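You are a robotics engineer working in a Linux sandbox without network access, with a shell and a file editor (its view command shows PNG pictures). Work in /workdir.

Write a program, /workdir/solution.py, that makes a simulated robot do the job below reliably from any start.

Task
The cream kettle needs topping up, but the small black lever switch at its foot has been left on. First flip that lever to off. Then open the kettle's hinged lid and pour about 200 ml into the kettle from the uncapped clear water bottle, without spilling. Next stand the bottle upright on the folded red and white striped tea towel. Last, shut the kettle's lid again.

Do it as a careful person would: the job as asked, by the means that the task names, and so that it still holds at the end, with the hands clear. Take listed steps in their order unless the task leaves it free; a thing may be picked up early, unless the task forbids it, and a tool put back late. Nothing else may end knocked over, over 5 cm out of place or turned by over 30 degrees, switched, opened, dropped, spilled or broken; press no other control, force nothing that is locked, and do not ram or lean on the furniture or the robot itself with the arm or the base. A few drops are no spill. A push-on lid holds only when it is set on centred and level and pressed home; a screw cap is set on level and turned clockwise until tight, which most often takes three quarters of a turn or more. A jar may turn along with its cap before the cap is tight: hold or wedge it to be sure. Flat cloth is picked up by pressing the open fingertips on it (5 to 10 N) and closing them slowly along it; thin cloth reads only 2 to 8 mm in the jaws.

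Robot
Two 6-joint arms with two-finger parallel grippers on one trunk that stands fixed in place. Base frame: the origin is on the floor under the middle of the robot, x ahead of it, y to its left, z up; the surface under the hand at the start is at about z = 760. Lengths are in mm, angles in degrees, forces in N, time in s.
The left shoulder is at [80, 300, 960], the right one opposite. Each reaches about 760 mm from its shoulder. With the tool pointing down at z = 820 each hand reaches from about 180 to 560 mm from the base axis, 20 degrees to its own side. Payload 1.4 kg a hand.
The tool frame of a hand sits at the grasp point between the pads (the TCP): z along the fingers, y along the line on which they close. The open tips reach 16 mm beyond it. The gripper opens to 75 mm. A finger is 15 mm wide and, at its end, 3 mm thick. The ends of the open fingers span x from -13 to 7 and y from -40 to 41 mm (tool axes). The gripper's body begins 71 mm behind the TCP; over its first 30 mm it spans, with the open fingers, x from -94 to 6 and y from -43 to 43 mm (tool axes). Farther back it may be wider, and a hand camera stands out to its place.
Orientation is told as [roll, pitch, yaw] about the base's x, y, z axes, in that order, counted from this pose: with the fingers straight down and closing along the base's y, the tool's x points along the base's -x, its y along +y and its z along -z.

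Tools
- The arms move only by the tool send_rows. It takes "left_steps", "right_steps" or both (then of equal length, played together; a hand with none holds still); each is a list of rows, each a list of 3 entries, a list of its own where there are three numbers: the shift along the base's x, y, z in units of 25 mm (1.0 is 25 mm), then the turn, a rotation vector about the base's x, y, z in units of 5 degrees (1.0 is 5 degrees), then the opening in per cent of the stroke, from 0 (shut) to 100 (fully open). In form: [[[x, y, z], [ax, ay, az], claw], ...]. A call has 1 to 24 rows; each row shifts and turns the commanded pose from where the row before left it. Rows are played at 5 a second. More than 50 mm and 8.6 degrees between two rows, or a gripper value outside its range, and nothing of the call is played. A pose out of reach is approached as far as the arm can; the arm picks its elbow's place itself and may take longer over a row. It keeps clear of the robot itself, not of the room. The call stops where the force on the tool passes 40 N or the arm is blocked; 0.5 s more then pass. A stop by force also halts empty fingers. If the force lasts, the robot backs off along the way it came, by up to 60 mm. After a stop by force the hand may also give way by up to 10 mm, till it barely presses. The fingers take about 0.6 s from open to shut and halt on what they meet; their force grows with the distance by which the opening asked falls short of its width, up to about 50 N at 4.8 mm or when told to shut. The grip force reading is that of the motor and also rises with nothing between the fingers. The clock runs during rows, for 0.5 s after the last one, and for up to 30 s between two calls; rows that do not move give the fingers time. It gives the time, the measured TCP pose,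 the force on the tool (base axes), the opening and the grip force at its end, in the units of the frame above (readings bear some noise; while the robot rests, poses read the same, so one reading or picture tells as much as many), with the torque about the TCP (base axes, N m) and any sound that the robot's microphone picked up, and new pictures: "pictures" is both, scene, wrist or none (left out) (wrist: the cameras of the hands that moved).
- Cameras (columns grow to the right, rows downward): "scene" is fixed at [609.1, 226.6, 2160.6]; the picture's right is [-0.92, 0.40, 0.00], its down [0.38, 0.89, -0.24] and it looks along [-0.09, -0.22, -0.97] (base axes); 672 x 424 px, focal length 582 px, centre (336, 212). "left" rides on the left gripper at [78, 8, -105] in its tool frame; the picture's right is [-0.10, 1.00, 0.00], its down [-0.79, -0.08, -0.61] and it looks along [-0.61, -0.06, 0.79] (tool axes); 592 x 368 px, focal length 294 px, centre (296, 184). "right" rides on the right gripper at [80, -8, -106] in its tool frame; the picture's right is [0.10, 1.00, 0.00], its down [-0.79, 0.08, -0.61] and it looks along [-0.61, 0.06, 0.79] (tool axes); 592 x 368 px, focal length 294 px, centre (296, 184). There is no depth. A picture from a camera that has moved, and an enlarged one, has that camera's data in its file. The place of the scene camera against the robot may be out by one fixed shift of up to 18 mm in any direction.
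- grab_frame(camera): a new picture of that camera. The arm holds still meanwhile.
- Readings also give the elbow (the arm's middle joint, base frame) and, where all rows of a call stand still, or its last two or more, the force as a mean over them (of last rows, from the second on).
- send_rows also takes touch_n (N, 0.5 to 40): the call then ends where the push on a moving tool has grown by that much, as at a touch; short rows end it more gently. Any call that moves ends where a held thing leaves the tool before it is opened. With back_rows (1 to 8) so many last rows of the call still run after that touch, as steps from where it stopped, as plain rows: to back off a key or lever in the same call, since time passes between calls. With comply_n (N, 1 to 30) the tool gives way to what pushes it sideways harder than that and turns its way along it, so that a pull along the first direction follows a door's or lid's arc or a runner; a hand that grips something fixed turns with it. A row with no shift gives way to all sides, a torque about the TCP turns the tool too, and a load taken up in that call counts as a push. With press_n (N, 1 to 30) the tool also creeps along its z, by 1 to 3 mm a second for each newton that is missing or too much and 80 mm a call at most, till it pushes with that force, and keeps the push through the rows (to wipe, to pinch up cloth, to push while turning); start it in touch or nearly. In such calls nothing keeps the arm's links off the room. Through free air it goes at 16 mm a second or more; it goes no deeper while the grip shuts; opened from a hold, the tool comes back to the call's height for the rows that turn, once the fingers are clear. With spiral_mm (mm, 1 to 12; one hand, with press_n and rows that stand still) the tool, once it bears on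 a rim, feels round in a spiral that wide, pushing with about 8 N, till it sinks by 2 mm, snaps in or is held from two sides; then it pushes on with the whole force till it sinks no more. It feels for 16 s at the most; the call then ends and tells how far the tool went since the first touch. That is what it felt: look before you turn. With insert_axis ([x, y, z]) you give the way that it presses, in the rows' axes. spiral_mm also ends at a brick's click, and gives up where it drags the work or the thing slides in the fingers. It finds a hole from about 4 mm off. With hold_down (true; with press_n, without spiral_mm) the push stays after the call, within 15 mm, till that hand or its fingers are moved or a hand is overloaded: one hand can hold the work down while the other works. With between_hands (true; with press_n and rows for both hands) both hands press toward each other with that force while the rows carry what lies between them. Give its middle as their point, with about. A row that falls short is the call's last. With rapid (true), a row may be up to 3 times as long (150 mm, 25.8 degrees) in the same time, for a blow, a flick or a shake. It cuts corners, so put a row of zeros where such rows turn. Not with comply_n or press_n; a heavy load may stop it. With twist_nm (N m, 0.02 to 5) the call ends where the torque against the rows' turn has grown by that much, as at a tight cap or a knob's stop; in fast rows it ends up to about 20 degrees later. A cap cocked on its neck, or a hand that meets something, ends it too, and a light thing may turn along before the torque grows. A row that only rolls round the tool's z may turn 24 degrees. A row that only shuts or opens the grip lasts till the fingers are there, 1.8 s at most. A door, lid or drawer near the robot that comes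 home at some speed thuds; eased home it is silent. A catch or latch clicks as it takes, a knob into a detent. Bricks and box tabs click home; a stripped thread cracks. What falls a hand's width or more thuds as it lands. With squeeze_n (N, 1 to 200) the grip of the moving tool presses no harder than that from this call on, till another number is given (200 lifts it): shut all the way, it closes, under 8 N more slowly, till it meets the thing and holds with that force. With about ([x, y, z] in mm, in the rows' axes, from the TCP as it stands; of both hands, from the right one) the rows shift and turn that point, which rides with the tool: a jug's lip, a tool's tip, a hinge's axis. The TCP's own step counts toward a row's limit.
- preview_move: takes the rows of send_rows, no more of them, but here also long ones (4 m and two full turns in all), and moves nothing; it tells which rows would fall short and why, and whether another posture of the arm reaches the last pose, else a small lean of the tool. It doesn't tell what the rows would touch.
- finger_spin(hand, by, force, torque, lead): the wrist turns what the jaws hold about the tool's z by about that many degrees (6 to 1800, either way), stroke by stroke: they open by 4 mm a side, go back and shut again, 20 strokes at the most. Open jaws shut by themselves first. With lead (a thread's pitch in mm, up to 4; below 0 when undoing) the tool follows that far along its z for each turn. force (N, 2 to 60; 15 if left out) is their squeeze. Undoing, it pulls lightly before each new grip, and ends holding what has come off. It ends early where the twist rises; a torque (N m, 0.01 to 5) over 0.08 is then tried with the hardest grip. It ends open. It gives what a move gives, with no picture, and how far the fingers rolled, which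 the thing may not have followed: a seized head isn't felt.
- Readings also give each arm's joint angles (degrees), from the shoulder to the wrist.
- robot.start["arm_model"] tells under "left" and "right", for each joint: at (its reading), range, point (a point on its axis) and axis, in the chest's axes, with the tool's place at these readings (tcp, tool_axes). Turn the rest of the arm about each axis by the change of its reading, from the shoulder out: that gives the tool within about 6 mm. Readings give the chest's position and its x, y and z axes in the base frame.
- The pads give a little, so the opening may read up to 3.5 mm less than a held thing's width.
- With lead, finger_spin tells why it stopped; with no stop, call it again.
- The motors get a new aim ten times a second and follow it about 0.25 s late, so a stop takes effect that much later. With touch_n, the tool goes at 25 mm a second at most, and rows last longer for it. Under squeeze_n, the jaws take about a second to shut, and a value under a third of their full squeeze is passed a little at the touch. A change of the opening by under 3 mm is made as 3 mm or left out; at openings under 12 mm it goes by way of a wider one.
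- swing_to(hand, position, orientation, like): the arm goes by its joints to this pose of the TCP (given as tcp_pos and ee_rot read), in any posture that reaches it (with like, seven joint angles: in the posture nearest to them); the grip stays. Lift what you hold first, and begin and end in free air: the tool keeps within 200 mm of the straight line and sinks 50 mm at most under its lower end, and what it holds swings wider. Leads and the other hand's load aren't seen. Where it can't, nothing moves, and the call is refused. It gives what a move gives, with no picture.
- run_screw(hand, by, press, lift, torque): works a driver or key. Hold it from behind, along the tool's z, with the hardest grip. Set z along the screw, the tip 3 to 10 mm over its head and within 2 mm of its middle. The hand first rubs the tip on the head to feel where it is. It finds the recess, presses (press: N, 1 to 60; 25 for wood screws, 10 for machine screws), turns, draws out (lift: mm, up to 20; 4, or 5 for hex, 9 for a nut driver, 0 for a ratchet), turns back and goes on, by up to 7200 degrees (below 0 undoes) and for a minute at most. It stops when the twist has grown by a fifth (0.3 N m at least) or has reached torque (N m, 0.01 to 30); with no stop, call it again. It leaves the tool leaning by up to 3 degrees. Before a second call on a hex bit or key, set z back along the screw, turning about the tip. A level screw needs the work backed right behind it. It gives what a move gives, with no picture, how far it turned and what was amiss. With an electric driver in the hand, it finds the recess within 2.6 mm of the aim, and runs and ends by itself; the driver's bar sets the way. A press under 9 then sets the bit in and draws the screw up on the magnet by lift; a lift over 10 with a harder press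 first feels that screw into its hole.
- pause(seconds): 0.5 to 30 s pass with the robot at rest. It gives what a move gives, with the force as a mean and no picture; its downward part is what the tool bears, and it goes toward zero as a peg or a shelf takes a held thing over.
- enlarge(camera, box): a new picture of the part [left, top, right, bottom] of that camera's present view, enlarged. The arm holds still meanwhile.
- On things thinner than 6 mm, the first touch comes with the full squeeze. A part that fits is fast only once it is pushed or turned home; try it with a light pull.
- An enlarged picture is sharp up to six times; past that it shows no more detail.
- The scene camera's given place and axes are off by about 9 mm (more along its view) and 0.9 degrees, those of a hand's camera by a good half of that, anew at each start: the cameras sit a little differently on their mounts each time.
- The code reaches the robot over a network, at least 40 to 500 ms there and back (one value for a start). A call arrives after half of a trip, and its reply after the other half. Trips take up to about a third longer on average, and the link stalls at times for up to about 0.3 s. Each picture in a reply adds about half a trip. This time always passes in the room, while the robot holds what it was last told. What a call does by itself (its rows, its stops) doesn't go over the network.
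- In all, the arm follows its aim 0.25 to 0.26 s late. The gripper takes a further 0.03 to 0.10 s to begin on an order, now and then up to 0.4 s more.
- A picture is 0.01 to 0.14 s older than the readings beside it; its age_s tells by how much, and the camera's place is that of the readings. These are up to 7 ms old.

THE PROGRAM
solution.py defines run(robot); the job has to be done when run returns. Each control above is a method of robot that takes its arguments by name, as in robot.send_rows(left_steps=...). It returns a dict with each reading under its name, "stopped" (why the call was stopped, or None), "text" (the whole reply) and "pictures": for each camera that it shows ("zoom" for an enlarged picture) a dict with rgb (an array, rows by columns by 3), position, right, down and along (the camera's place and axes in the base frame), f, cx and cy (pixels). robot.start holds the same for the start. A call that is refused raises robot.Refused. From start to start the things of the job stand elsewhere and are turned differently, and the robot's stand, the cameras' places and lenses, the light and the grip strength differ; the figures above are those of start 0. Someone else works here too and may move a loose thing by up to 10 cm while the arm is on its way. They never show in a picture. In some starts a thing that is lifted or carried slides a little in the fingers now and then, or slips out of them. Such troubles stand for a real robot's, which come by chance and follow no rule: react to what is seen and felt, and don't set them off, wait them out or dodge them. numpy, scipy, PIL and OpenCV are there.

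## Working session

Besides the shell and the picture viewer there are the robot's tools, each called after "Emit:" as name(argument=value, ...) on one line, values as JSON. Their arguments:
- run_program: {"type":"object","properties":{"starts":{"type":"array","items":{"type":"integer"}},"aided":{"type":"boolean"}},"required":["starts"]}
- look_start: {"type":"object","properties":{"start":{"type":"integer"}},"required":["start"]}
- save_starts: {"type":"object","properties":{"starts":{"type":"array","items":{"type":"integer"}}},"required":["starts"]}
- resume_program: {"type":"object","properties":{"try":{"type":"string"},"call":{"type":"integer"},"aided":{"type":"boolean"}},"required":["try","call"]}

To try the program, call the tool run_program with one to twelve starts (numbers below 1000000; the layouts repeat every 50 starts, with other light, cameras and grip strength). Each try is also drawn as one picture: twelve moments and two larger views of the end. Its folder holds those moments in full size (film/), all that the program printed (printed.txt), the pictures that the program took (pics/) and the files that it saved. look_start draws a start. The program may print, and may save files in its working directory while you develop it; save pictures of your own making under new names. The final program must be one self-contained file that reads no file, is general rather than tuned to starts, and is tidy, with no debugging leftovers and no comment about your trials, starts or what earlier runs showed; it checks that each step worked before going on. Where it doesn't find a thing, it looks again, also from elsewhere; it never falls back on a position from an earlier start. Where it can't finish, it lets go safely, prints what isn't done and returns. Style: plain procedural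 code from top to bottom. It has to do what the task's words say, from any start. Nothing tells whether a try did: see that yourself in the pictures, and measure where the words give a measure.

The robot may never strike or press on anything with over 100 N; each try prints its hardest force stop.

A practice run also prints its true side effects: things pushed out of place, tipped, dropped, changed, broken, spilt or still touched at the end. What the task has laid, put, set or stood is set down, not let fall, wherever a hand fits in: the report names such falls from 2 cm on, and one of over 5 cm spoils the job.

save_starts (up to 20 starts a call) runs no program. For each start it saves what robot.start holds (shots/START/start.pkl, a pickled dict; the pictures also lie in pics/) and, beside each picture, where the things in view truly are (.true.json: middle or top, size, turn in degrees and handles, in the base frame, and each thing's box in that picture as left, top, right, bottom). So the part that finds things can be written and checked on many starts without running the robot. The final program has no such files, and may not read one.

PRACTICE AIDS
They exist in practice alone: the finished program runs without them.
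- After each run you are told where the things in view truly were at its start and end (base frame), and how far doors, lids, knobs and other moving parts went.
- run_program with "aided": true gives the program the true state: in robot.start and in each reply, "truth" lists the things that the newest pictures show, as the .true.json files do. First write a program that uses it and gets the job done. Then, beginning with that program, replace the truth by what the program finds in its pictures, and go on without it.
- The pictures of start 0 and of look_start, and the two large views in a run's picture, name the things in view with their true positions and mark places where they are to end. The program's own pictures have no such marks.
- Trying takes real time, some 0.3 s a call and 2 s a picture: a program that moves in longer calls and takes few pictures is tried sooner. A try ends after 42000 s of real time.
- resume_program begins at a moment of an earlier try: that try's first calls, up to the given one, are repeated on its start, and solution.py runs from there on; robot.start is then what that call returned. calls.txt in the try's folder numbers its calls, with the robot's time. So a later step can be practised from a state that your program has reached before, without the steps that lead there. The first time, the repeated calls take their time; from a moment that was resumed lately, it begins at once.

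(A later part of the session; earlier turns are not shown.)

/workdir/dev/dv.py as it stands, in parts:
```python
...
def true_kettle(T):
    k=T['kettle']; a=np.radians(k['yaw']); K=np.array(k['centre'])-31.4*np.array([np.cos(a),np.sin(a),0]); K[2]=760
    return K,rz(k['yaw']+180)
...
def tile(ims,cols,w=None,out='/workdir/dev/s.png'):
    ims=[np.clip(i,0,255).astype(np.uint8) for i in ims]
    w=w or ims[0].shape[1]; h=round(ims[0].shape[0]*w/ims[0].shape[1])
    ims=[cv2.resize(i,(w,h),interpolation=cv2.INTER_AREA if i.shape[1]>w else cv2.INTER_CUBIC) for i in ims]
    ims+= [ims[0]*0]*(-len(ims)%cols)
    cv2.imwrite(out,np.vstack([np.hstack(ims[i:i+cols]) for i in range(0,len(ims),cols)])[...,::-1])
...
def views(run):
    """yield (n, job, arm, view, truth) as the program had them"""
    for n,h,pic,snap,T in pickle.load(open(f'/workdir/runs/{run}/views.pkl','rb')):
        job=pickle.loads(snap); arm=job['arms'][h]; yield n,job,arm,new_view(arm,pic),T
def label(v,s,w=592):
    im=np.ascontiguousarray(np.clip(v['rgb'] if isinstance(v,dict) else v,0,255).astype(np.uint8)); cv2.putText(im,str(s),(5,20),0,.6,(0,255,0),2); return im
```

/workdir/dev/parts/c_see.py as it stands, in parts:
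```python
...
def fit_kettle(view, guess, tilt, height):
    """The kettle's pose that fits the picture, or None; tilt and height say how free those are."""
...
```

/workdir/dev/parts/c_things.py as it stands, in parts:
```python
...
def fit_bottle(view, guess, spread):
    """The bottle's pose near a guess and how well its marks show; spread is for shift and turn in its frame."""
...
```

Emit:
run_program(starts=[12,26,47,20,37,43], aided=true)

```text
start 12: the program ran to its end; ended at 808 s after 341 calls; force stops 0; side effects: none; picture: runs/024_start12/film.png
truly, at the start (base frame, mm): kettle switch middle [554.0, -65.0, 789.0], turned to 14.0 degrees (shut 0.0, open 14.0); kettle lid middle [651.0, -13.0, 975.0], turned to -0.0 degrees (shut 0.0, open 82.0); water bottle middle [500.0, 289.0, 866.0], turned 24.0 degrees; kettle middle [650.0, -41.0, 874.0], turned -90.0 degrees; folded tea towel middle [371.0, -29.0, 768.0], turned 20.0 degrees; lid middle [350.0, -400.0, 913.0], turned -90.0 degrees; coffee jar middle [350.0, -400.0, 841.0], turned -90.0 degrees; dial middle [480.0, -350.0, 808.0], turned to 0.0 degrees (shut 0.0, open 355.0); lid middle [400.0, -250.0, 766.0], turned -90.0 degrees; kitchen timer middle [480.0, -350.0, 777.0], turned -90.0 degrees; teaspoon middle [540.0, -120.0, 767.0], turned -78.0 degrees; sponge middle [590.0, -410.0, 776.0]; spray bottle trigger middle [714.0, -374.0, 985.0], turned to -0.0 degrees (shut 0.0, open 20.0); spray bottle middle [720.0, -410.0, 895.0], turned -80.0 degrees; kettle base middle [650.0, -10.0, 771.0], turned -90.0 degrees; creased handkerchief middle [718.0, 347.0, 777.0], its own corners [[576.0, 485.0, 778.0], [578.0, 226.0, 780.0], [843.0, 220.0, 777.0], [841.0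, 479.0, 781.0]], 100% lying open
truly, at the end (base frame, mm): kettle switch middle [552.0, -55.0, 798.0], turned to 0.0 degrees (shut 0.0, open 14.0); kettle lid middle [652.0, -9.0, 975.0], turned to -0.0 degrees (shut 0.0, open 82.0); water bottle middle [365.0, -23.0, 883.0], turned -23.0 degrees; kettle middle [650.0, -37.0, 874.0], turned -93.0 degrees; folded tea towel middle [371.0, -29.0, 768.0], turned 20.0 degrees; lid middle [350.0, -400.0, 913.0], turned -90.0 degrees; coffee jar middle [350.0, -400.0, 841.0], turned -90.0 degrees; dial middle [480.0, -350.0, 808.0], turned to 0.0 degrees (shut 0.0, open 355.0); lid middle [400.0, -250.0, 766.0], turned -90.0 degrees; kitchen timer middle [480.0, -350.0, 777.0], turned -90.0 degrees; sponge middle [590.0, -410.0, 776.0]
truly, parts that move: kettle switch turns from 0 (shut) to 14 (open) degrees: 14 at the start, -0 to 14 on the way, 0 at the end; kettle lid turns from 0 (shut) to 82 (open) degrees: -0 at the start, -0 to 82 on the way, -0 at the end; dial turns from 0 (shut) to 355 (open) degrees: 0 at the start, 0 to 0 on the way, 0 at the end; spray bottle trigger turns from 0 (shut) to 20 (open) degrees: -0 at the start, -0 to -0 on the way, -0 at the end; desk fan vanes turns from 0 (shut) to 180 (open) degrees: 0 at the start, 0 to 0 on the way, 0 at the end; desk fan speed dial turns from 0 (shut) to 120 (open) degrees: 0 at the start, 0 to 0 on the way, 0 at the end
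Done; about 22 ml were poured.

start 26: the program ran to its end; ended at 895 s after 338 calls; force stops 0; side effects: none; picture: runs/024_start26/film.png
truly, at the start (base frame, mm): kettle switch middle [554.0, -165.0, 789.0], turned to 14.0 degrees (shut 0.0, open 14.0); kettle lid middle [651.0, -113.0, 975.0], turned to -0.0 degrees (shut 0.0, open 82.0); water bottle middle [354.0, 46.0, 866.0], turned -6.0 degrees; kettle middle [650.0, -141.0, 874.0], turned -90.0 degrees; folded tea towel middle [371.0, -162.0, 768.0], turned 66.0 degrees; lid middle [400.0, -350.0, 766.0], turned -90.0 degrees; dial middle [480.0, -450.0, 808.0], turned to 0.0 degrees (shut 0.0, open 355.0); teaspoon middle [540.0, -220.0, 767.0], turned -78.0 degrees; kitchen timer middle [480.0, -450.0, 777.0], turned -90.0 degrees; lid middle [350.0, -500.0, 913.0], turned -90.0 degrees; coffee jar middle [350.0, -500.0, 841.0], turned -90.0 degrees; sponge middle [590.0, -510.0, 776.0]; kettle base middle [650.0, -110.0, 771.0], turned -90.0 degrees; table ironing board middle [715.0, 250.0, 768.0], turned -90.0 degrees; creased handkerchief middle [718.0, 247.0, 777.0], its own corners [[576.0, 385.0, 778.0], [578.0, 126.0, 780.0], [843.0, 120.0, 777.0], [841.0, 379.0, 781.0]], 100% lying open; mobile phone middle [575.0, 575.0, 765.0], turned 76.0 degrees
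truly, at the end (base frame, mm): kettle switch middle [555.0, -163.0, 798.0], turned to 0.0 degrees (shut 0.0, open 14.0); kettle lid middle [653.0, -113.0, 975.0], turned to -0.0 degrees (shut 0.0, open 82.0); water bottle middle [378.0, -170.0, 883.0], turned 10.0 degrees; kettle middle [652.0, -141.0, 874.0], turned -91.0 degrees; folded tea towel middle [371.0, -162.0, 768.0], turned 66.0 degrees; lid middle [350.0, -500.0, 913.0], turned -90.0 degrees; coffee jar middle [350.0, -500.0, 841.0], turned -90.0 degrees; lid middle [400.0, -350.0, 766.0], turned -90.0 degrees; dial middle [480.0, -450.0, 808.0], turned to 0.0 degrees (shut 0.0, open 355.0); kitchen timer middle [480.0, -450.0, 777.0], turned -90.0 degrees; teaspoon middle [540.0, -220.0, 767.0], turned -78.0 degrees
truly, parts that move: kettle switch turns from 0 (shut) to 14 (open) degrees: 14 at the start, -0 to 14 on the way, 0 at the end; kettle lid turns from 0 (shut) to 82 (open) degrees: -0 at the start, -0 to 82 on the way, -0 at the end; dial turns from 0 (shut) to 355 (open) degrees: 0 at the start, 0 to 0 on the way, 0 at the end; spray bottle trigger turns from 0 (shut) to 20 (open) degrees: -0 at the start, -0 to -0 on the way, -0 at the end; desk fan vanes turns from 0 (shut) to 180 (open) degrees: 0 at the start, 0 to 0 on the way, 0 at the end; desk fan speed dial turns from 0 (shut) to 120 (open) degrees: 0 at the start, 0 to 0 on the way, 0 at the end
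Done; about 24 ml were poured.

start 47: the program ran to its end; ended at 765 s after 329 calls; force stops 0; side effects: water tipped; spilled 198 ml or g; spilled 44 ml, which were soaked up; something was spilt; picture: runs/024_start47/film.png
truly, at the start (base frame, mm): kettle switch middle [554.0, -165.0, 789.0], turned to 14.0 degrees (shut 0.0, open 14.0); kettle lid middle [651.0, -113.0, 975.0], turned to -0.0 degrees (shut 0.0, open 82.0); water bottle middle [415.0, -6.0, 866.0], turned 71.0 degrees; kettle middle [650.0, -141.0, 874.0], turned -90.0 degrees; folded tea towel middle [327.0, -175.0, 768.0], turned -125.0 degrees; lid middle [400.0, -350.0, 766.0], turned -90.0 degrees; dial middle [480.0, -450.0, 808.0], turned to 0.0 degrees (shut 0.0, open 355.0); teaspoon middle [540.0, -220.0, 767.0], turned -78.0 degrees; kitchen timer middle [480.0, -450.0, 777.0], turned -90.0 degrees; coffee jar middle [350.0, -500.0, 841.0], turned -90.0 degrees; sponge middle [590.0, -510.0, 776.0]; kettle base middle [650.0, -110.0, 771.0], turned -90.0 degrees; creased handkerchief middle [718.0, 247.0, 777.0], its own corners [[576.0, 385.0, 778.0], [578.0, 126.0, 780.0], [843.0, 120.0, 777.0], [841.0, 379.0, 781.0]], 100% lying open; table ironing board middle [715.0, 250.0, 768.0], turned -90.0 degrees; mobile phone middle [575.0, 575.0, 765.0], turned 76.0 degrees; spray bottle trigger middle [714.0, -474.0, 985.0], turned to -0.0 degrees (shut 0.0, open 20.0)
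truly, at the end (base frame, mm): kettle switch middle [556.0, -161.0, 798.0], turned to 0.0 degrees (shut 0.0, open 14.0); kettle lid middle [654.0, -161.0, 1032.0], turned to 82.0 degrees (shut 0.0, open 82.0); water bottle middle [509.0, 91.0, 792.0], turned 134.0 degrees; kettle middle [653.0, -139.0, 874.0], turned -91.0 degrees; folded tea towel middle [327.0, -175.0, 768.0], turned -125.0 degrees; lid middle [350.0, -500.0, 913.0], turned -90.0 degrees; coffee jar middle [350.0, -500.0, 841.0], turned -90.0 degrees; lid middle [400.0, -350.0, 766.0], turned -90.0 degrees; dial middle [480.0, -450.0, 808.0], turned to 0.0 degrees (shut 0.0, open 355.0); kitchen timer middle [480.0, -450.0, 777.0], turned -90.0 degrees; teaspoon middle [540.0, -220.0, 767.0], turned -78.0 degrees
truly, parts that move: kettle switch turns from 0 (shut) to 14 (open) degrees: 14 at the start, -0 to 14 on the way, 0 at the end; kettle lid turns from 0 (shut) to 82 (open) degrees: -0 at the start, -0 to 82 on the way, 82 at the end; dial turns from 0 (shut) to 355 (open) degrees: 0 at the start, 0 to 0 on the way, 0 at the end; spray bottle trigger turns from 0 (shut) to 20 (open) degrees: -0 at the start, -0 to -0 on the way, -0 at the end; desk fan vanes turns from 0 (shut) to 180 (open) degrees: 0 at the start, 0 to 0 on the way, 0 at the end; desk fan speed dial turns from 0 (shut) to 120 (open) degrees: 0 at the start, 0 to 0 on the way, 0 at the end
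Stopped: the left arm was stopped on its way. Not done: pour the water; stand the bottle on the towel; shut the lid.

start 20: the program ran to its end; ended at 778 s after 336 calls; force stops 0; side effects: none; picture: runs/024_start20/film.png
truly, at the start (base frame, mm): kettle switch middle [604.0, -165.0, 789.0], turned to 14.0 degrees (shut 0.0, open 14.0); kettle lid middle [701.0, -113.0, 975.0], turned to -0.0 degrees (shut 0.0, open 82.0); water bottle middle [541.0, 182.0, 866.0], turned -89.0 degrees; kettle middle [700.0, -141.0, 874.0], turned -90.0 degrees; folded tea towel middle [381.0, -154.0, 768.0], turned -152.0 degrees; lid middle [450.0, -350.0, 766.0], turned -90.0 degrees; lid middle [400.0, -500.0, 913.0], turned -90.0 degrees; coffee jar middle [400.0, -500.0, 841.0], turned -90.0 degrees; dial middle [530.0, -450.0, 808.0], turned to 0.0 degrees (shut 0.0, open 355.0); kitchen timer middle [530.0, -450.0, 777.0], turned -90.0 degrees; teaspoon middle [590.0, -220.0, 767.0], turned -78.0 degrees; sponge middle [640.0, -510.0, 776.0]; kettle base middle [700.0, -110.0, 771.0], turned -90.0 degrees; mobile phone middle [625.0, 575.0, 765.0], turned 76.0 degrees; table ironing board middle [765.0, 250.0, 768.0], turned -90.0 degrees; creased handkerchief middle [768.0, 247.0, 777.0], its own corners [[626.0, 385.0, 778.0], [628.0, 126.0, 780.0], [893.0, 120.0, 777.0], [891.0, 379.0, 781.0]], 100% lying open
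truly, at the end (base frame, mm): kettle switch middle [606.0, -161.0, 798.0], turned to 0.0 degrees (shut 0.0, open 14.0); kettle lid middle [704.0, -161.0, 1032.0], turned to 82.0 degrees (shut 0.0, open 82.0); water bottle middle [541.0, 182.0, 866.0], turned -89.0 degrees; kettle middle [703.0, -139.0, 874.0], turned -91.0 degrees; folded tea towel middle [381.0, -154.0, 768.0], turned -152.0 degrees; lid middle [400.0, -500.0, 913.0], turned -90.0 degrees; coffee jar middle [400.0, -500.0, 841.0], turned -90.0 degrees; lid middle [450.0, -350.0, 766.0], turned -90.0 degrees; dial middle [530.0, -450.0, 808.0], turned to 0.0 degrees (shut 0.0, open 355.0); kitchen timer middle [530.0, -450.0, 777.0], turned -90.0 degrees
truly, parts that move: kettle switch turns from 0 (shut) to 14 (open) degrees: 14 at the start, -0 to 14 on the way, 0 at the end; kettle lid turns from 0 (shut) to 82 (open) degrees: -0 at the start, -0 to 82 on the way, 82 at the end; dial turns from 0 (shut) to 355 (open) degrees: 0 at the start, 0 to 0 on the way, 0 at the end; spray bottle trigger turns from 0 (shut) to 20 (open) degrees: -0 at the start, -0 to -0 on the way, -0 at the end; desk fan vanes turns from 0 (shut) to 180 (open) degrees: 0 at the start, 0 to 0 on the way, 0 at the end; desk fan speed dial turns from 0 (shut) to 120 (open) degrees: 0 at the start, 0 to 0 on the way, 0 at the end
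Stopped: the towel was not found. Not done: stand the bottle on the towel; shut the lid.

start 37: the program ran to its end; ended at 356 s after 162 calls; force stops 0; side effects: none; picture: runs/024_start37/film.png
truly, at the start (base frame, mm): kettle switch middle [504.0, -115.0, 789.0], turned to 14.0 degrees (shut 0.0, open 14.0); kettle lid middle [601.0, -63.0, 975.0], turned to -0.0 degrees (shut 0.0, open 82.0); water bottle middle [297.0, 89.0, 866.0], turned -133.0 degrees; kettle middle [600.0, -91.0, 874.0], turned -90.0 degrees; folded tea towel middle [330.0, -128.0, 768.0], turned 1.0 degrees; lid middle [350.0, -300.0, 766.0], turned -90.0 degrees; dial middle [430.0, -400.0, 808.0], turned to 0.0 degrees (shut 0.0, open 355.0); kitchen timer middle [430.0, -400.0, 777.0], turned -90.0 degrees; teaspoon middle [490.0, -170.0, 767.0], turned -78.0 degrees; coffee jar middle [300.0, -450.0, 841.0], turned -90.0 degrees; sponge middle [540.0, -460.0, 776.0]; creased handkerchief middle [668.0, 297.0, 777.0], its own corners [[526.0, 435.0, 778.0], [528.0, 176.0, 780.0], [793.0, 170.0, 777.0], [791.0, 429.0, 781.0]], 100% lying open; table ironing board middle [665.0, 300.0, 768.0], turned -90.0 degrees; spray bottle trigger middle [664.0, -424.0, 985.0], turned to -0.0 degrees (shut 0.0, open 20.0); spray bottle middle [670.0, -460.0, 895.0], turned -80.0 degrees; kettle base middle [600.0, -60.0, 771.0], turned -90.0 degrees
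truly, at the end (base frame, mm): kettle switch middle [504.0, -115.0, 789.0], turned to 14.0 degrees (shut 0.0, open 14.0); kettle lid middle [601.0, -63.0, 975.0], turned to -0.0 degrees (shut 0.0, open 82.0); water bottle middle [297.0, 89.0, 866.0], turned -133.0 degrees; kettle middle [600.0, -91.0, 874.0], turned -90.0 degrees; folded tea towel middle [330.0, -128.0, 768.0], turned 1.0 degrees; lid middle [300.0, -450.0, 913.0], turned -90.0 degrees; coffee jar middle [300.0, -450.0, 841.0], turned -90.0 degrees; dial middle [430.0, -400.0, 808.0], turned to 0.0 degrees (shut 0.0, open 355.0); lid middle [350.0, -300.0, 766.0], turned -90.0 degrees; kitchen timer middle [430.0, -400.0, 777.0], turned -90.0 degrees; spray bottle trigger middle [664.0, -424.0, 985.0], turned to -0.0 degrees (shut 0.0, open 20.0); teaspoon middle [490.0, -170.0, 767.0], turned -78.0 degrees; sponge middle [540.0, -460.0, 776.0]
truly, parts that move: kettle switch turns from 0 (shut) to 14 (open) degrees: 14 at the start, 14 to 14 on the way, 14 at the end; kettle lid turns from 0 (shut) to 82 (open) degrees: -0 at the start, -0 to -0 on the way, -0 at the end; dial turns from 0 (shut) to 355 (open) degrees: 0 at the start, 0 to 0 on the way, 0 at the end; spray bottle trigger turns from 0 (shut) to 20 (open) degrees: -0 at the start, -0 to -0 on the way, -0 at the end; desk fan speed dial turns from 0 (shut) to 120 (open) degrees: 0 at the start, 0 to 0 on the way, 0 at the end; desk fan vanes turns from 0 (shut) to 180 (open) degrees: 0 at the start, 0 to 0 on the way, 0 at the end
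Stopped: the bottle was not found. Not done: find the kettle, the bottle and the towel; flip the lever off; open the lid; pour the water; stand the bottle on the towel; shut the lid.

start 43: the program ran to its end; ended at 1028 s after 439 calls; force stops 0; side effects: kettle was pushed out of place; picture: runs/024_start43/film.png
truly, at the start (base frame, mm): kettle switch middle [504.0, -65.0, 789.0], turned to 14.0 degrees (shut 0.0, open 14.0); kettle lid middle [601.0, -13.0, 975.0], turned to -0.0 degrees (shut 0.0, open 82.0); water bottle middle [431.0, 211.0, 866.0], turned 163.0 degrees; kettle middle [600.0, -41.0, 874.0], turned -90.0 degrees; folded tea towel middle [304.0, -61.0, 768.0], turned -86.0 degrees; dial middle [430.0, -350.0, 808.0], turned to 0.0 degrees (shut 0.0, open 355.0); kitchen timer middle [430.0, -350.0, 777.0], turned -90.0 degrees; lid middle [350.0, -250.0, 766.0], turned -90.0 degrees; coffee jar middle [300.0, -400.0, 841.0], turned -90.0 degrees; sponge middle [540.0, -410.0, 776.0]; teaspoon middle [490.0, -120.0, 767.0], turned -78.0 degrees; creased handkerchief middle [668.0, 347.0, 777.0], its own corners [[526.0, 485.0, 778.0], [528.0, 226.0, 780.0], [793.0, 220.0, 777.0], [791.0, 479.0, 781.0]], 100% lying open; table ironing board middle [665.0, 350.0, 768.0], turned -90.0 degrees; spray bottle middle [670.0, -410.0, 895.0], turned -80.0 degrees; kettle base middle [600.0, -10.0, 771.0], turned -90.0 degrees; desk fan speed dial middle [797.0, -323.0, 807.0], turned to 0.0 degrees (shut 0.0, open 120.0)
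truly, at the end (base frame, mm): kettle switch middle [543.0, -126.0, 808.0], turned to 0.0 degrees (shut 0.0, open 14.0); kettle lid middle [598.0, -21.0, 978.0], turned to -0.0 degrees (shut 0.0, open 82.0); water bottle middle [306.0, -62.0, 883.0], turned -166.0 degrees; kettle middle [610.0, -48.0, 878.0], turned -54.0 degrees; folded tea towel middle [304.0, -61.0, 768.0], turned -86.0 degrees; lid middle [300.0, -400.0, 913.0], turned -90.0 degrees; coffee jar middle [300.0, -400.0, 841.0], turned -90.0 degrees; dial middle [430.0, -350.0, 808.0], turned to 0.0 degrees (shut 0.0, open 355.0); lid middle [350.0, -250.0, 766.0], turned -90.0 degrees; kitchen timer middle [430.0, -350.0, 777.0], turned -90.0 degrees; spray bottle trigger middle [664.0, -374.0, 985.0], turned to -0.0 degrees (shut 0.0, open 20.0); sponge middle [540.0, -410.0, 776.0]; teaspoon middle [490.0, -120.0, 767.0], turned -78.0 degrees
truly, parts that move: kettle switch turns from 0 (shut) to 14 (open) degrees: 14 at the start, -0 to 14 on the way, 0 at the end; kettle lid turns from 0 (shut) to 82 (open) degrees: -0 at the start, -0 to 82 on the way, -0 at the end; dial turns from 0 (shut) to 355 (open) degrees: 0 at the start, 0 to 0 on the way, 0 at the end; desk fan speed dial turns from 0 (shut) to 120 (open) degrees: 0 at the start, 0 to 0 on the way, 0 at the end; desk fan vanes turns from 0 (shut) to 180 (open) degrees: 0 at the start, 0 to 0 on the way, 0 at the end; spray bottle trigger turns from 0 (shut) to 20 (open) degrees: -0 at the start, -0 to -0 on the way, -0 at the end
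Done; about 24 ml were poured.
```

```bash
cd /workdir/runs; for s in 47 20; do echo == $s; sed -n '/open_lid/,$p' 024_start$s/out.txt | cut -c1-170 | head -34; done; echo; grep -h "lever_angle" 024*/out.txt | cut -c1-100; tail -qn1 024*/out.txt
```

```text
== 47
164-200   504 open_lid =====
200-204   512 find bottle [419.1  -6.3 760. ] true [415.0, -6.0, 866.0]
204-204   512 plan_bottle ('right', array([86.5,  0. , 27.5]), array([303.3,  60. ,  60. ]))
204-206   518 sight_kettle right [ 28.   2. 115.  18. -14.  16.] Kerr [5.2 3.9 2.3] 0.8 tilt 0
   MOVED 208 water bottle [415.0, -6.0, 866.0] [442.0, 11.0, 868.0] 17
   MOVED 209 water bottle [442.0, 11.0, 868.0] [509.0, 91.0, 792.0] 90
208-217   543 weigh 14
219-220   548 sight_bottle False Berr [-89.9 -97.3  74.5] tilt 0.0/90
   ! 324 send_rows None ['left hand out of reach, approached as far as the arm can: row 9 (row 9: joint 4 at its end (1 is at the shoulder); short by 7.0 mm and 5.0 degre
   ! 325 send_rows None ['left hand out of reach, approached as far as the arm can: row 5 (row 5: joint 4 at its end (1 is at the shoulder); short by 4.0 mm and 1.0 degre
calls 329 real 985 cpu 40
== 20
169-201   474 open_lid =====
201-209   484 find bottle [548.2 187.1 760. ] true [541.0, 182.0, 866.0]
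209-209   484 plan_bottle ('right', array([86.5,  0. , 27.5]), array([302.8,  90. ,  75. ]))
209-211   489 sight_kettle right [16. 21. 92. 23.  3. -2.] Kerr [ 6.3 -0.1 -0.3] -0.6 tilt 0
213-222   513 weigh 24
224-225   517 sight_bottle True Berr [6.7 5.2 5. ] tilt 0.0/0
227-228   520 sight_bottle True Berr [6.1 4.9 4.3] tilt 0.0/0
229-230   522 sight_bottle True Berr [7.2 5.8 4. ] tilt 0.0/0
232-233   527 set_fingers (56.4, 16.7)
233-234   529 set_fingers (56.4, 16.1)
238-239   541 check_hold [81.4  1.2 31.2] [-52.9   0.1 -22. ] Berr [6.4 2.1 3.1] tilt 2.6/1 gap 56.4
237-242   549 bring_to_kettle [302.8  90.   75. ] Kerr [ 6.3 -0.1 -0.3] -0.6 tilt 0
243-252   570 weigh 467
252-253   570 check_hold [81.2  1.4 31.6] [-52.8   0.1 -22.3] Berr [5.7 2.7 2. ] tilt 1.6/1 gap 56.4
253-255   577 tip 0.0->55.0 is 54.4 lip [ 23.3  13.8 325.5] None real 6
257-258   581 tip 55.0->56.0 is 55.8 lip [ 24.1  13.1 309.6] None real 2
258-259   586 tip 56.0->60.0 is 60.1 lip [ 24.   12.9 308.6] None real 9
259-260   588 tip 60.1->45.0 is 45.3 lip [ 24.2  12.2 324. ] None real 4
260-261   593 tip 45.0->0.0 is 1.9 lip [109.5  67.7 345.9] None real 9
263-272   615 weigh 460
272-273   615 check_hold [80.5  1.4 32.7] [-52.5   0.1 -23.1] Berr [5.7 1.5 2.8] tilt 3.3/0 gap 56.4
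201-273   615 fill_kettle =====
323-324   750 check_hold [81.7  1.5 32.4] [-52.5   0.1 -22.9] Berr [5.7 5.1 4.6] tilt 0.9/1 gap 56.4
322-333   769 set_down [551.2 190.3 764.7] foot [548.2 187.8 763.5]
calls 336 real 987 cpu 35

140-141   355 lever_angle ('left', 16.0, 14.0, 'Kerr [-1.8 -2.3 -0.2] 0.1 tilt 0')
167-168   409 lever_angle ('left', 1.0, 0.0, 'Kerr [-1.8 -1.  -0.5] 0.4 tilt 0')
135-136   336 lever_angle ('left', 14.0, 14.0, 'Kerr [ 8.1  4.1 -1. ] 1.2 tilt 0')
166-167   394 lever_angle ('left', -1.0, 0.0, 'Kerr [ 8.7  4.8 -1.4] 1.2 tilt 0')
 98- 99   282 lever_angle ('left', 17.0, 14.0, 'Kerr [ 6.2 -2.8 -2.3] 1.2 tilt 0')
129-130   350 lever_angle ('left', 3.0, 0.0, 'Kerr [ 5.  -1.4 -3.1] 0.7 tilt 0')
137-138   335 lever_angle ('left', 18.0, 14.0, 'Kerr [ 3.8 -0.7  2.3] 0.8 tilt 0')
162-163   394 lever_angle ('left', 5.0, 0.0, 'Kerr [ 2.1 -1.2  0.9] 0.9 tilt 0')
133-134   354 lever_angle ('left', 18.0, 14.0, 'Kerr [ 2.5 -1.1 -2. ] 1.2 tilt 0')
162-163   415 lever_angle ('left', 4.0, 0.0, 'Kerr [ 2.4 -1.7 -2.2] 0.4 tilt 0')
calls 341 real 962 cpu 39
calls 336 real 987 cpu 35
calls 338 real 1022 cpu 38
calls 162 real 360 cpu 21
calls 439 real 1182 cpu 47
calls 329 real 985 cpu 40
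```

```bash
cd /workdir/runs; sed -n '/survey/,$p' 024_start43/out.txt | grep -v "tip\|set_fing\|check_hold"| cut -c1-150 | head -90
```

```text
  0-133   326 survey =====
137-138   335 lever_angle ('left', 18.0, 14.0, 'Kerr [ 3.8 -0.7  2.3] 0.8 tilt 0')
140-140   344 plan_hook ('right', (20, 33, -90))
140-143   352 sight_kettle right [ 53.  13. 128. -11. -50. -50.] Kerr [-4.6  5.7  0.7] 0.9 tilt 0
   ! 150 send_rows None ['heard: click']
162-163   394 lever_angle ('left', 5.0, 0.0, 'Kerr [ 2.1 -1.2  0.9] 0.9 tilt 0')
140-165   403 switch_off =====
165-165   403 plan_knob ('right', -80)
165-168   410 sight_kettle right [ 44.  20. 114.  -3. -34.  23.] Kerr [-2.6  5.8  1. ] 2.3 tilt 0
168-175   424 grip_knob (True, 21.8)
175-175   424 knob_held_at (array([ 0.3, -1. ]), 21.8)
176-176   427 knob_held_at (array([ 1. , -0.4]), 21.8)
177-177   429 knob_held_at (array([ 0.7, -0.6]), 21.8)
178-178   431 knob_held_at (array([8.1, 3.6]), 21.8)
187-187   463 knob_held_at (array([81.9,  2.3]), 21.8)
196-197   485 lid_angle ('right', 78.0, 82.0, 'Kerr [-7.1  4.2  1.3] 1.7 tilt 0')
165-198   491 open_lid =====
198-235   553 find bottle [423.5 213.6 760. ] true [431.0, 211.0, 866.0]
235-235   553 plan_bottle ('right', array([86.5,  0. , 27.5]), array([303.7,  60. ,  60. ]))
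235-238   562 sight_kettle right [ 57.  42.  79.  37. -63. -20.] Kerr [-4.   5.9  0.7] 2.0 tilt 0
239-248   588 weigh 6
250-251   594 sight_bottle True Berr [-7.5  4.3  7.4] tilt 0.0/0
255-256   599 sight_bottle True Berr [-8.   3.5  7.6] tilt 0.0/0
259-260   604 sight_bottle True Berr [-6.6  4.5  7.9] tilt 0.0/0
   ! 265 send_rows stopped in row 20 (right hand): the held thing left the tool; the commanded pose is now the measured one ['stopped in row 20 (right
264-265   617 reach MISS [10.8 11.2 38.6]
270-286   654 find bottle [432.9 208.1 760. ] true [435.0, 208.0, 866.0]
286-286   654 plan_bottle ('right', array([86.5,  0. , 27.5]), array([315.,  60.,  60.]))
286-289   663 sight_kettle right [ 44.  20. 113.  -3. -32.  22.] Kerr [-3.   6.1  0.6] 1.8 tilt 0
291-300   689 weigh 18
302-303   694 sight_bottle True Berr [-6.9  6.6  7.5] tilt 0.0/0
304-305   696 sight_bottle True Berr [-6.9  6.1  7.7] tilt 0.0/0
309-310   703 sight_bottle True Berr [-5.7  6.6  8.6] tilt 0.0/0
315-320   730 bring_to_kettle [315.  60.  60.] Kerr [-3.   6.1  0.6] 1.8 tilt 0
323-332   756 weigh 468
340-349   800 weigh 463
198-350   800 fill_kettle =====
350-357   820 find towel [302.1 -60.5 777. ] true [304.0, -61.0, 768.0]
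357-367   845 set_down [306.2 -53.5 781.3] foot [302.1 -60.5 777. ]
367-368   845 sight_bottle True Berr [-2.6  2.9  3.2] tilt 0.0/0
372-384   893 find towel [300.8 -59.2 777. ] true [304.0, -61.0, 768.0]
350-384   893 stand_bottle =====
386-387   898 lid_angle ('left', 80.0, 82.0, 'Kerr [-3.1  0.9 -0.3] 0.9 tilt 0')
388-388   903 plan_knob ('left', -80)
388-391   908 sight_kettle left [-43.   4. 113.  17.  18. -19.] Kerr [ 1.  -1.3 -0.5] 0.1 tilt 0
   MOVED 393 kettle [600.0, -40.0, 874.0] [610.0, -48.0, 876.0] 2
391-405   936 grip_knob (False, 0.0)
   MOVED 408 kettle [620.0, -52.0, 879.0] [612.0, -46.0, 878.0] 3
   MOVED 410 water bottle [298.0, -61.0, 884.0] [306.0, -62.0, 883.0] 0
414-415   958 lid_angle ('left', 76.0, 81.9, 'Kerr [ 1.  -2.2  4.9] 1.6 tilt 3')
416-416   964 plan_knob ('right', -80)
416-418   968 sight_kettle right [ 19.  -9. 129.   9.  18.  71.] Kerr [-9.9  1.3  9.1] 2.7 tilt 3
418-425   983 grip_knob (True, 22.4)
   ! 429 send_rows None ['heard: click']
429-429  1005 knob_held_at (array([-1.3, -2.1]), 22.3)
437-438  1024 lid_angle ('right', -2.0, -0.0, 'Kerr [ 3.8 16.7  5.6] 3.5 tilt 3')
384-439  1028 shut_lid =====
calls 439 real 1182 cpu 47
```

```bash
cd /workdir/dev; cat > t34.py <<'E'
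from dv import *
run=sys.argv[1]; a,b=map(int,sys.argv[2:4]); cols=int(sys.argv[4]); w=int(sys.argv[5]); ims=[]
for n,job,arm,v,T in views(run):
    if a<=n<=b: ims.append(label(v,f"{n} {arm['hand'][0]} {v['camera'][0].round().astype(int)}"))
tile(ims[:int(sys.argv[6]) if len(sys.argv)>6 else 12],cols,w)
E
python3 t34.py 024_start37 41 90 4 400 16; grep -n "" ../runs/024_start37/out.txt | cut -c1-120
```

```text
1:  6- 21    53 study_kettle left 6 Kerr [ 9.5  1.  -0.4] 0.1 tilt 0 off [ 0.  -0.6  0.6 -1.1  3.2  1.7]
2: 21- 51   144 study_kettle right 5 Kerr [-4.5 -0.1  0.5] 0.5 tilt 0 off [-0.   0.3 -0.  -0.5  1.4  1.5]
3:calls 162 real 360 cpu 21
```

View /workdir/dev/s.png

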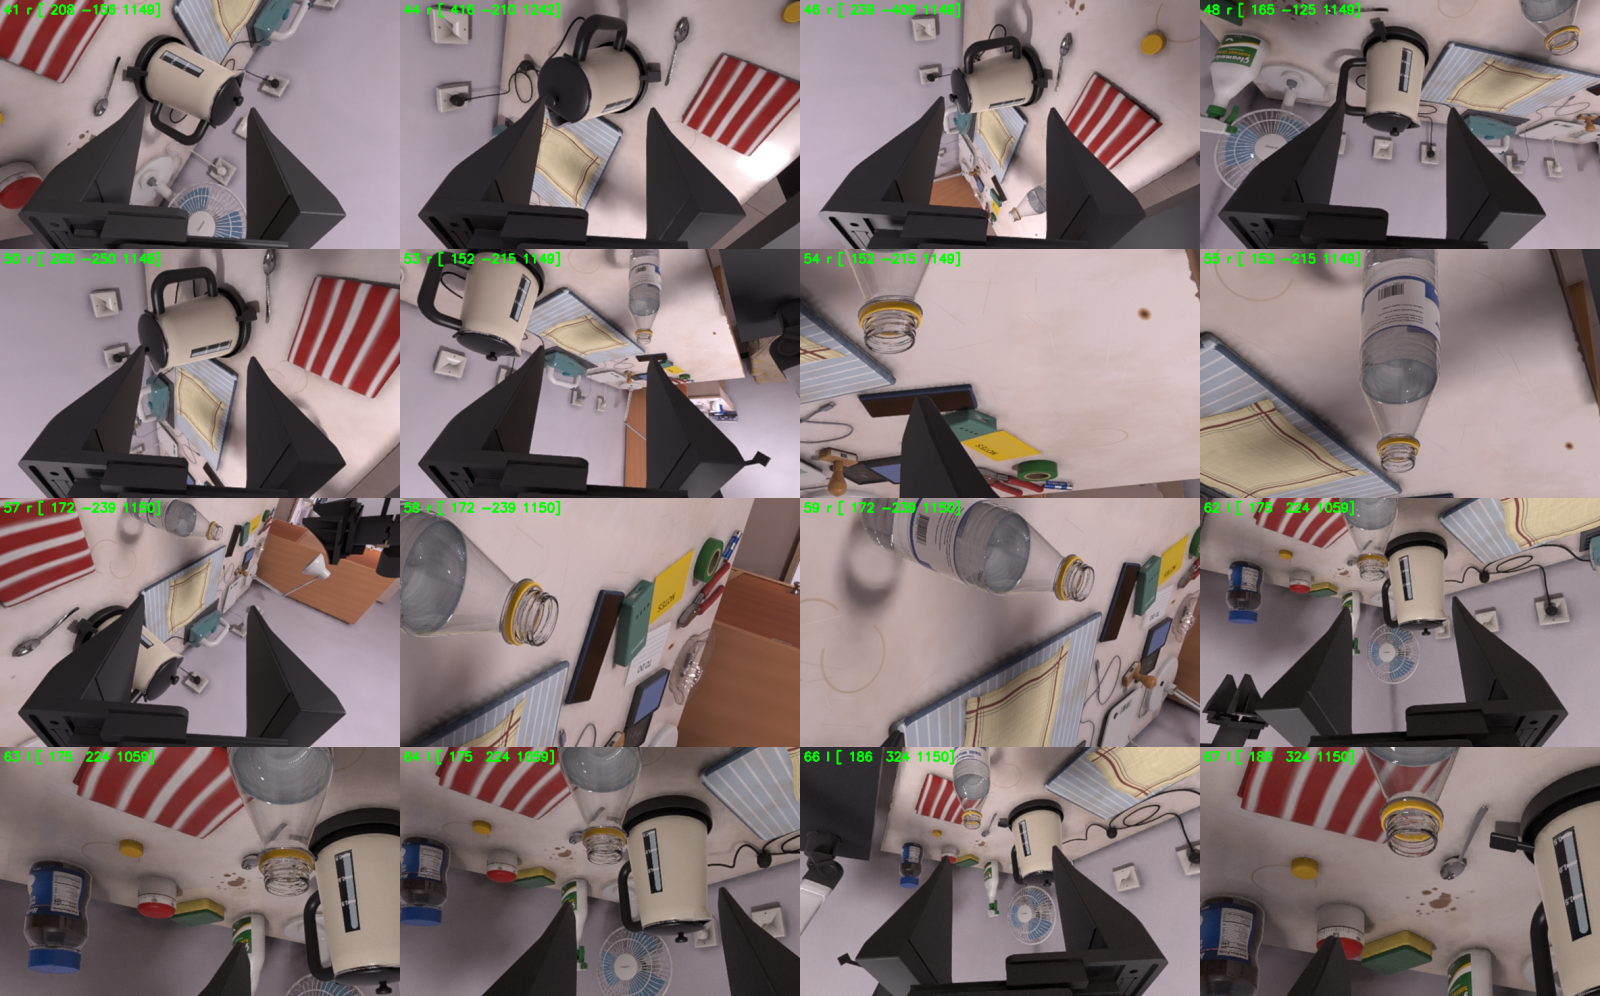

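```bash
cd /workdir/dev; cat > t35.py <<'E'
from dv import *
ims=[]
for n,job,arm,v,T in views('024_start37'):
    if n in (41,50,55,53):
        if n==41: print(arm['tint'],job['arms']['left']['tint'])
        ims+=[label(v,n),np.dstack([v['dark'],v['cream'],0*v['dark']])*255,np.dstack([v['yellow']*4,-v['yellow']*4,-v['yellow']*4])*255]
        if n<53:
            p=fit_kettle(v,true_kettle(T),2,16); print(n,v.get('share'),len(v['edges'][0]))
        else: print(n,fit_bottle(v,(np.array([297,89,760.]),np.eye(3)),[15,15,8,.5,.5,0]))
tile(ims,3,500)
E
python3 t35.py
```

```text
[ 0.1 -0. ] [0.1 0. ]
41 0.7716535433070866 98
50 0.6223776223776224 89
53 ((array([293.3,  85.4, 764.5]), array([[ 1., -0.,  0.],
       [-0.,  1.,  0.],
       [-0., -0.,  1.]])), array([0.2, 0.1, 0.1, 0.6], dtype=float32))
55 ((array([294.1,  86.6, 763.6]), array([[ 1., -0.,  0.],
       [-0.,  1.,  0.],
       [-0., -0.,  1.]])), array([0.6, 0.3, 0.1, 0.4], dtype=float32))
```

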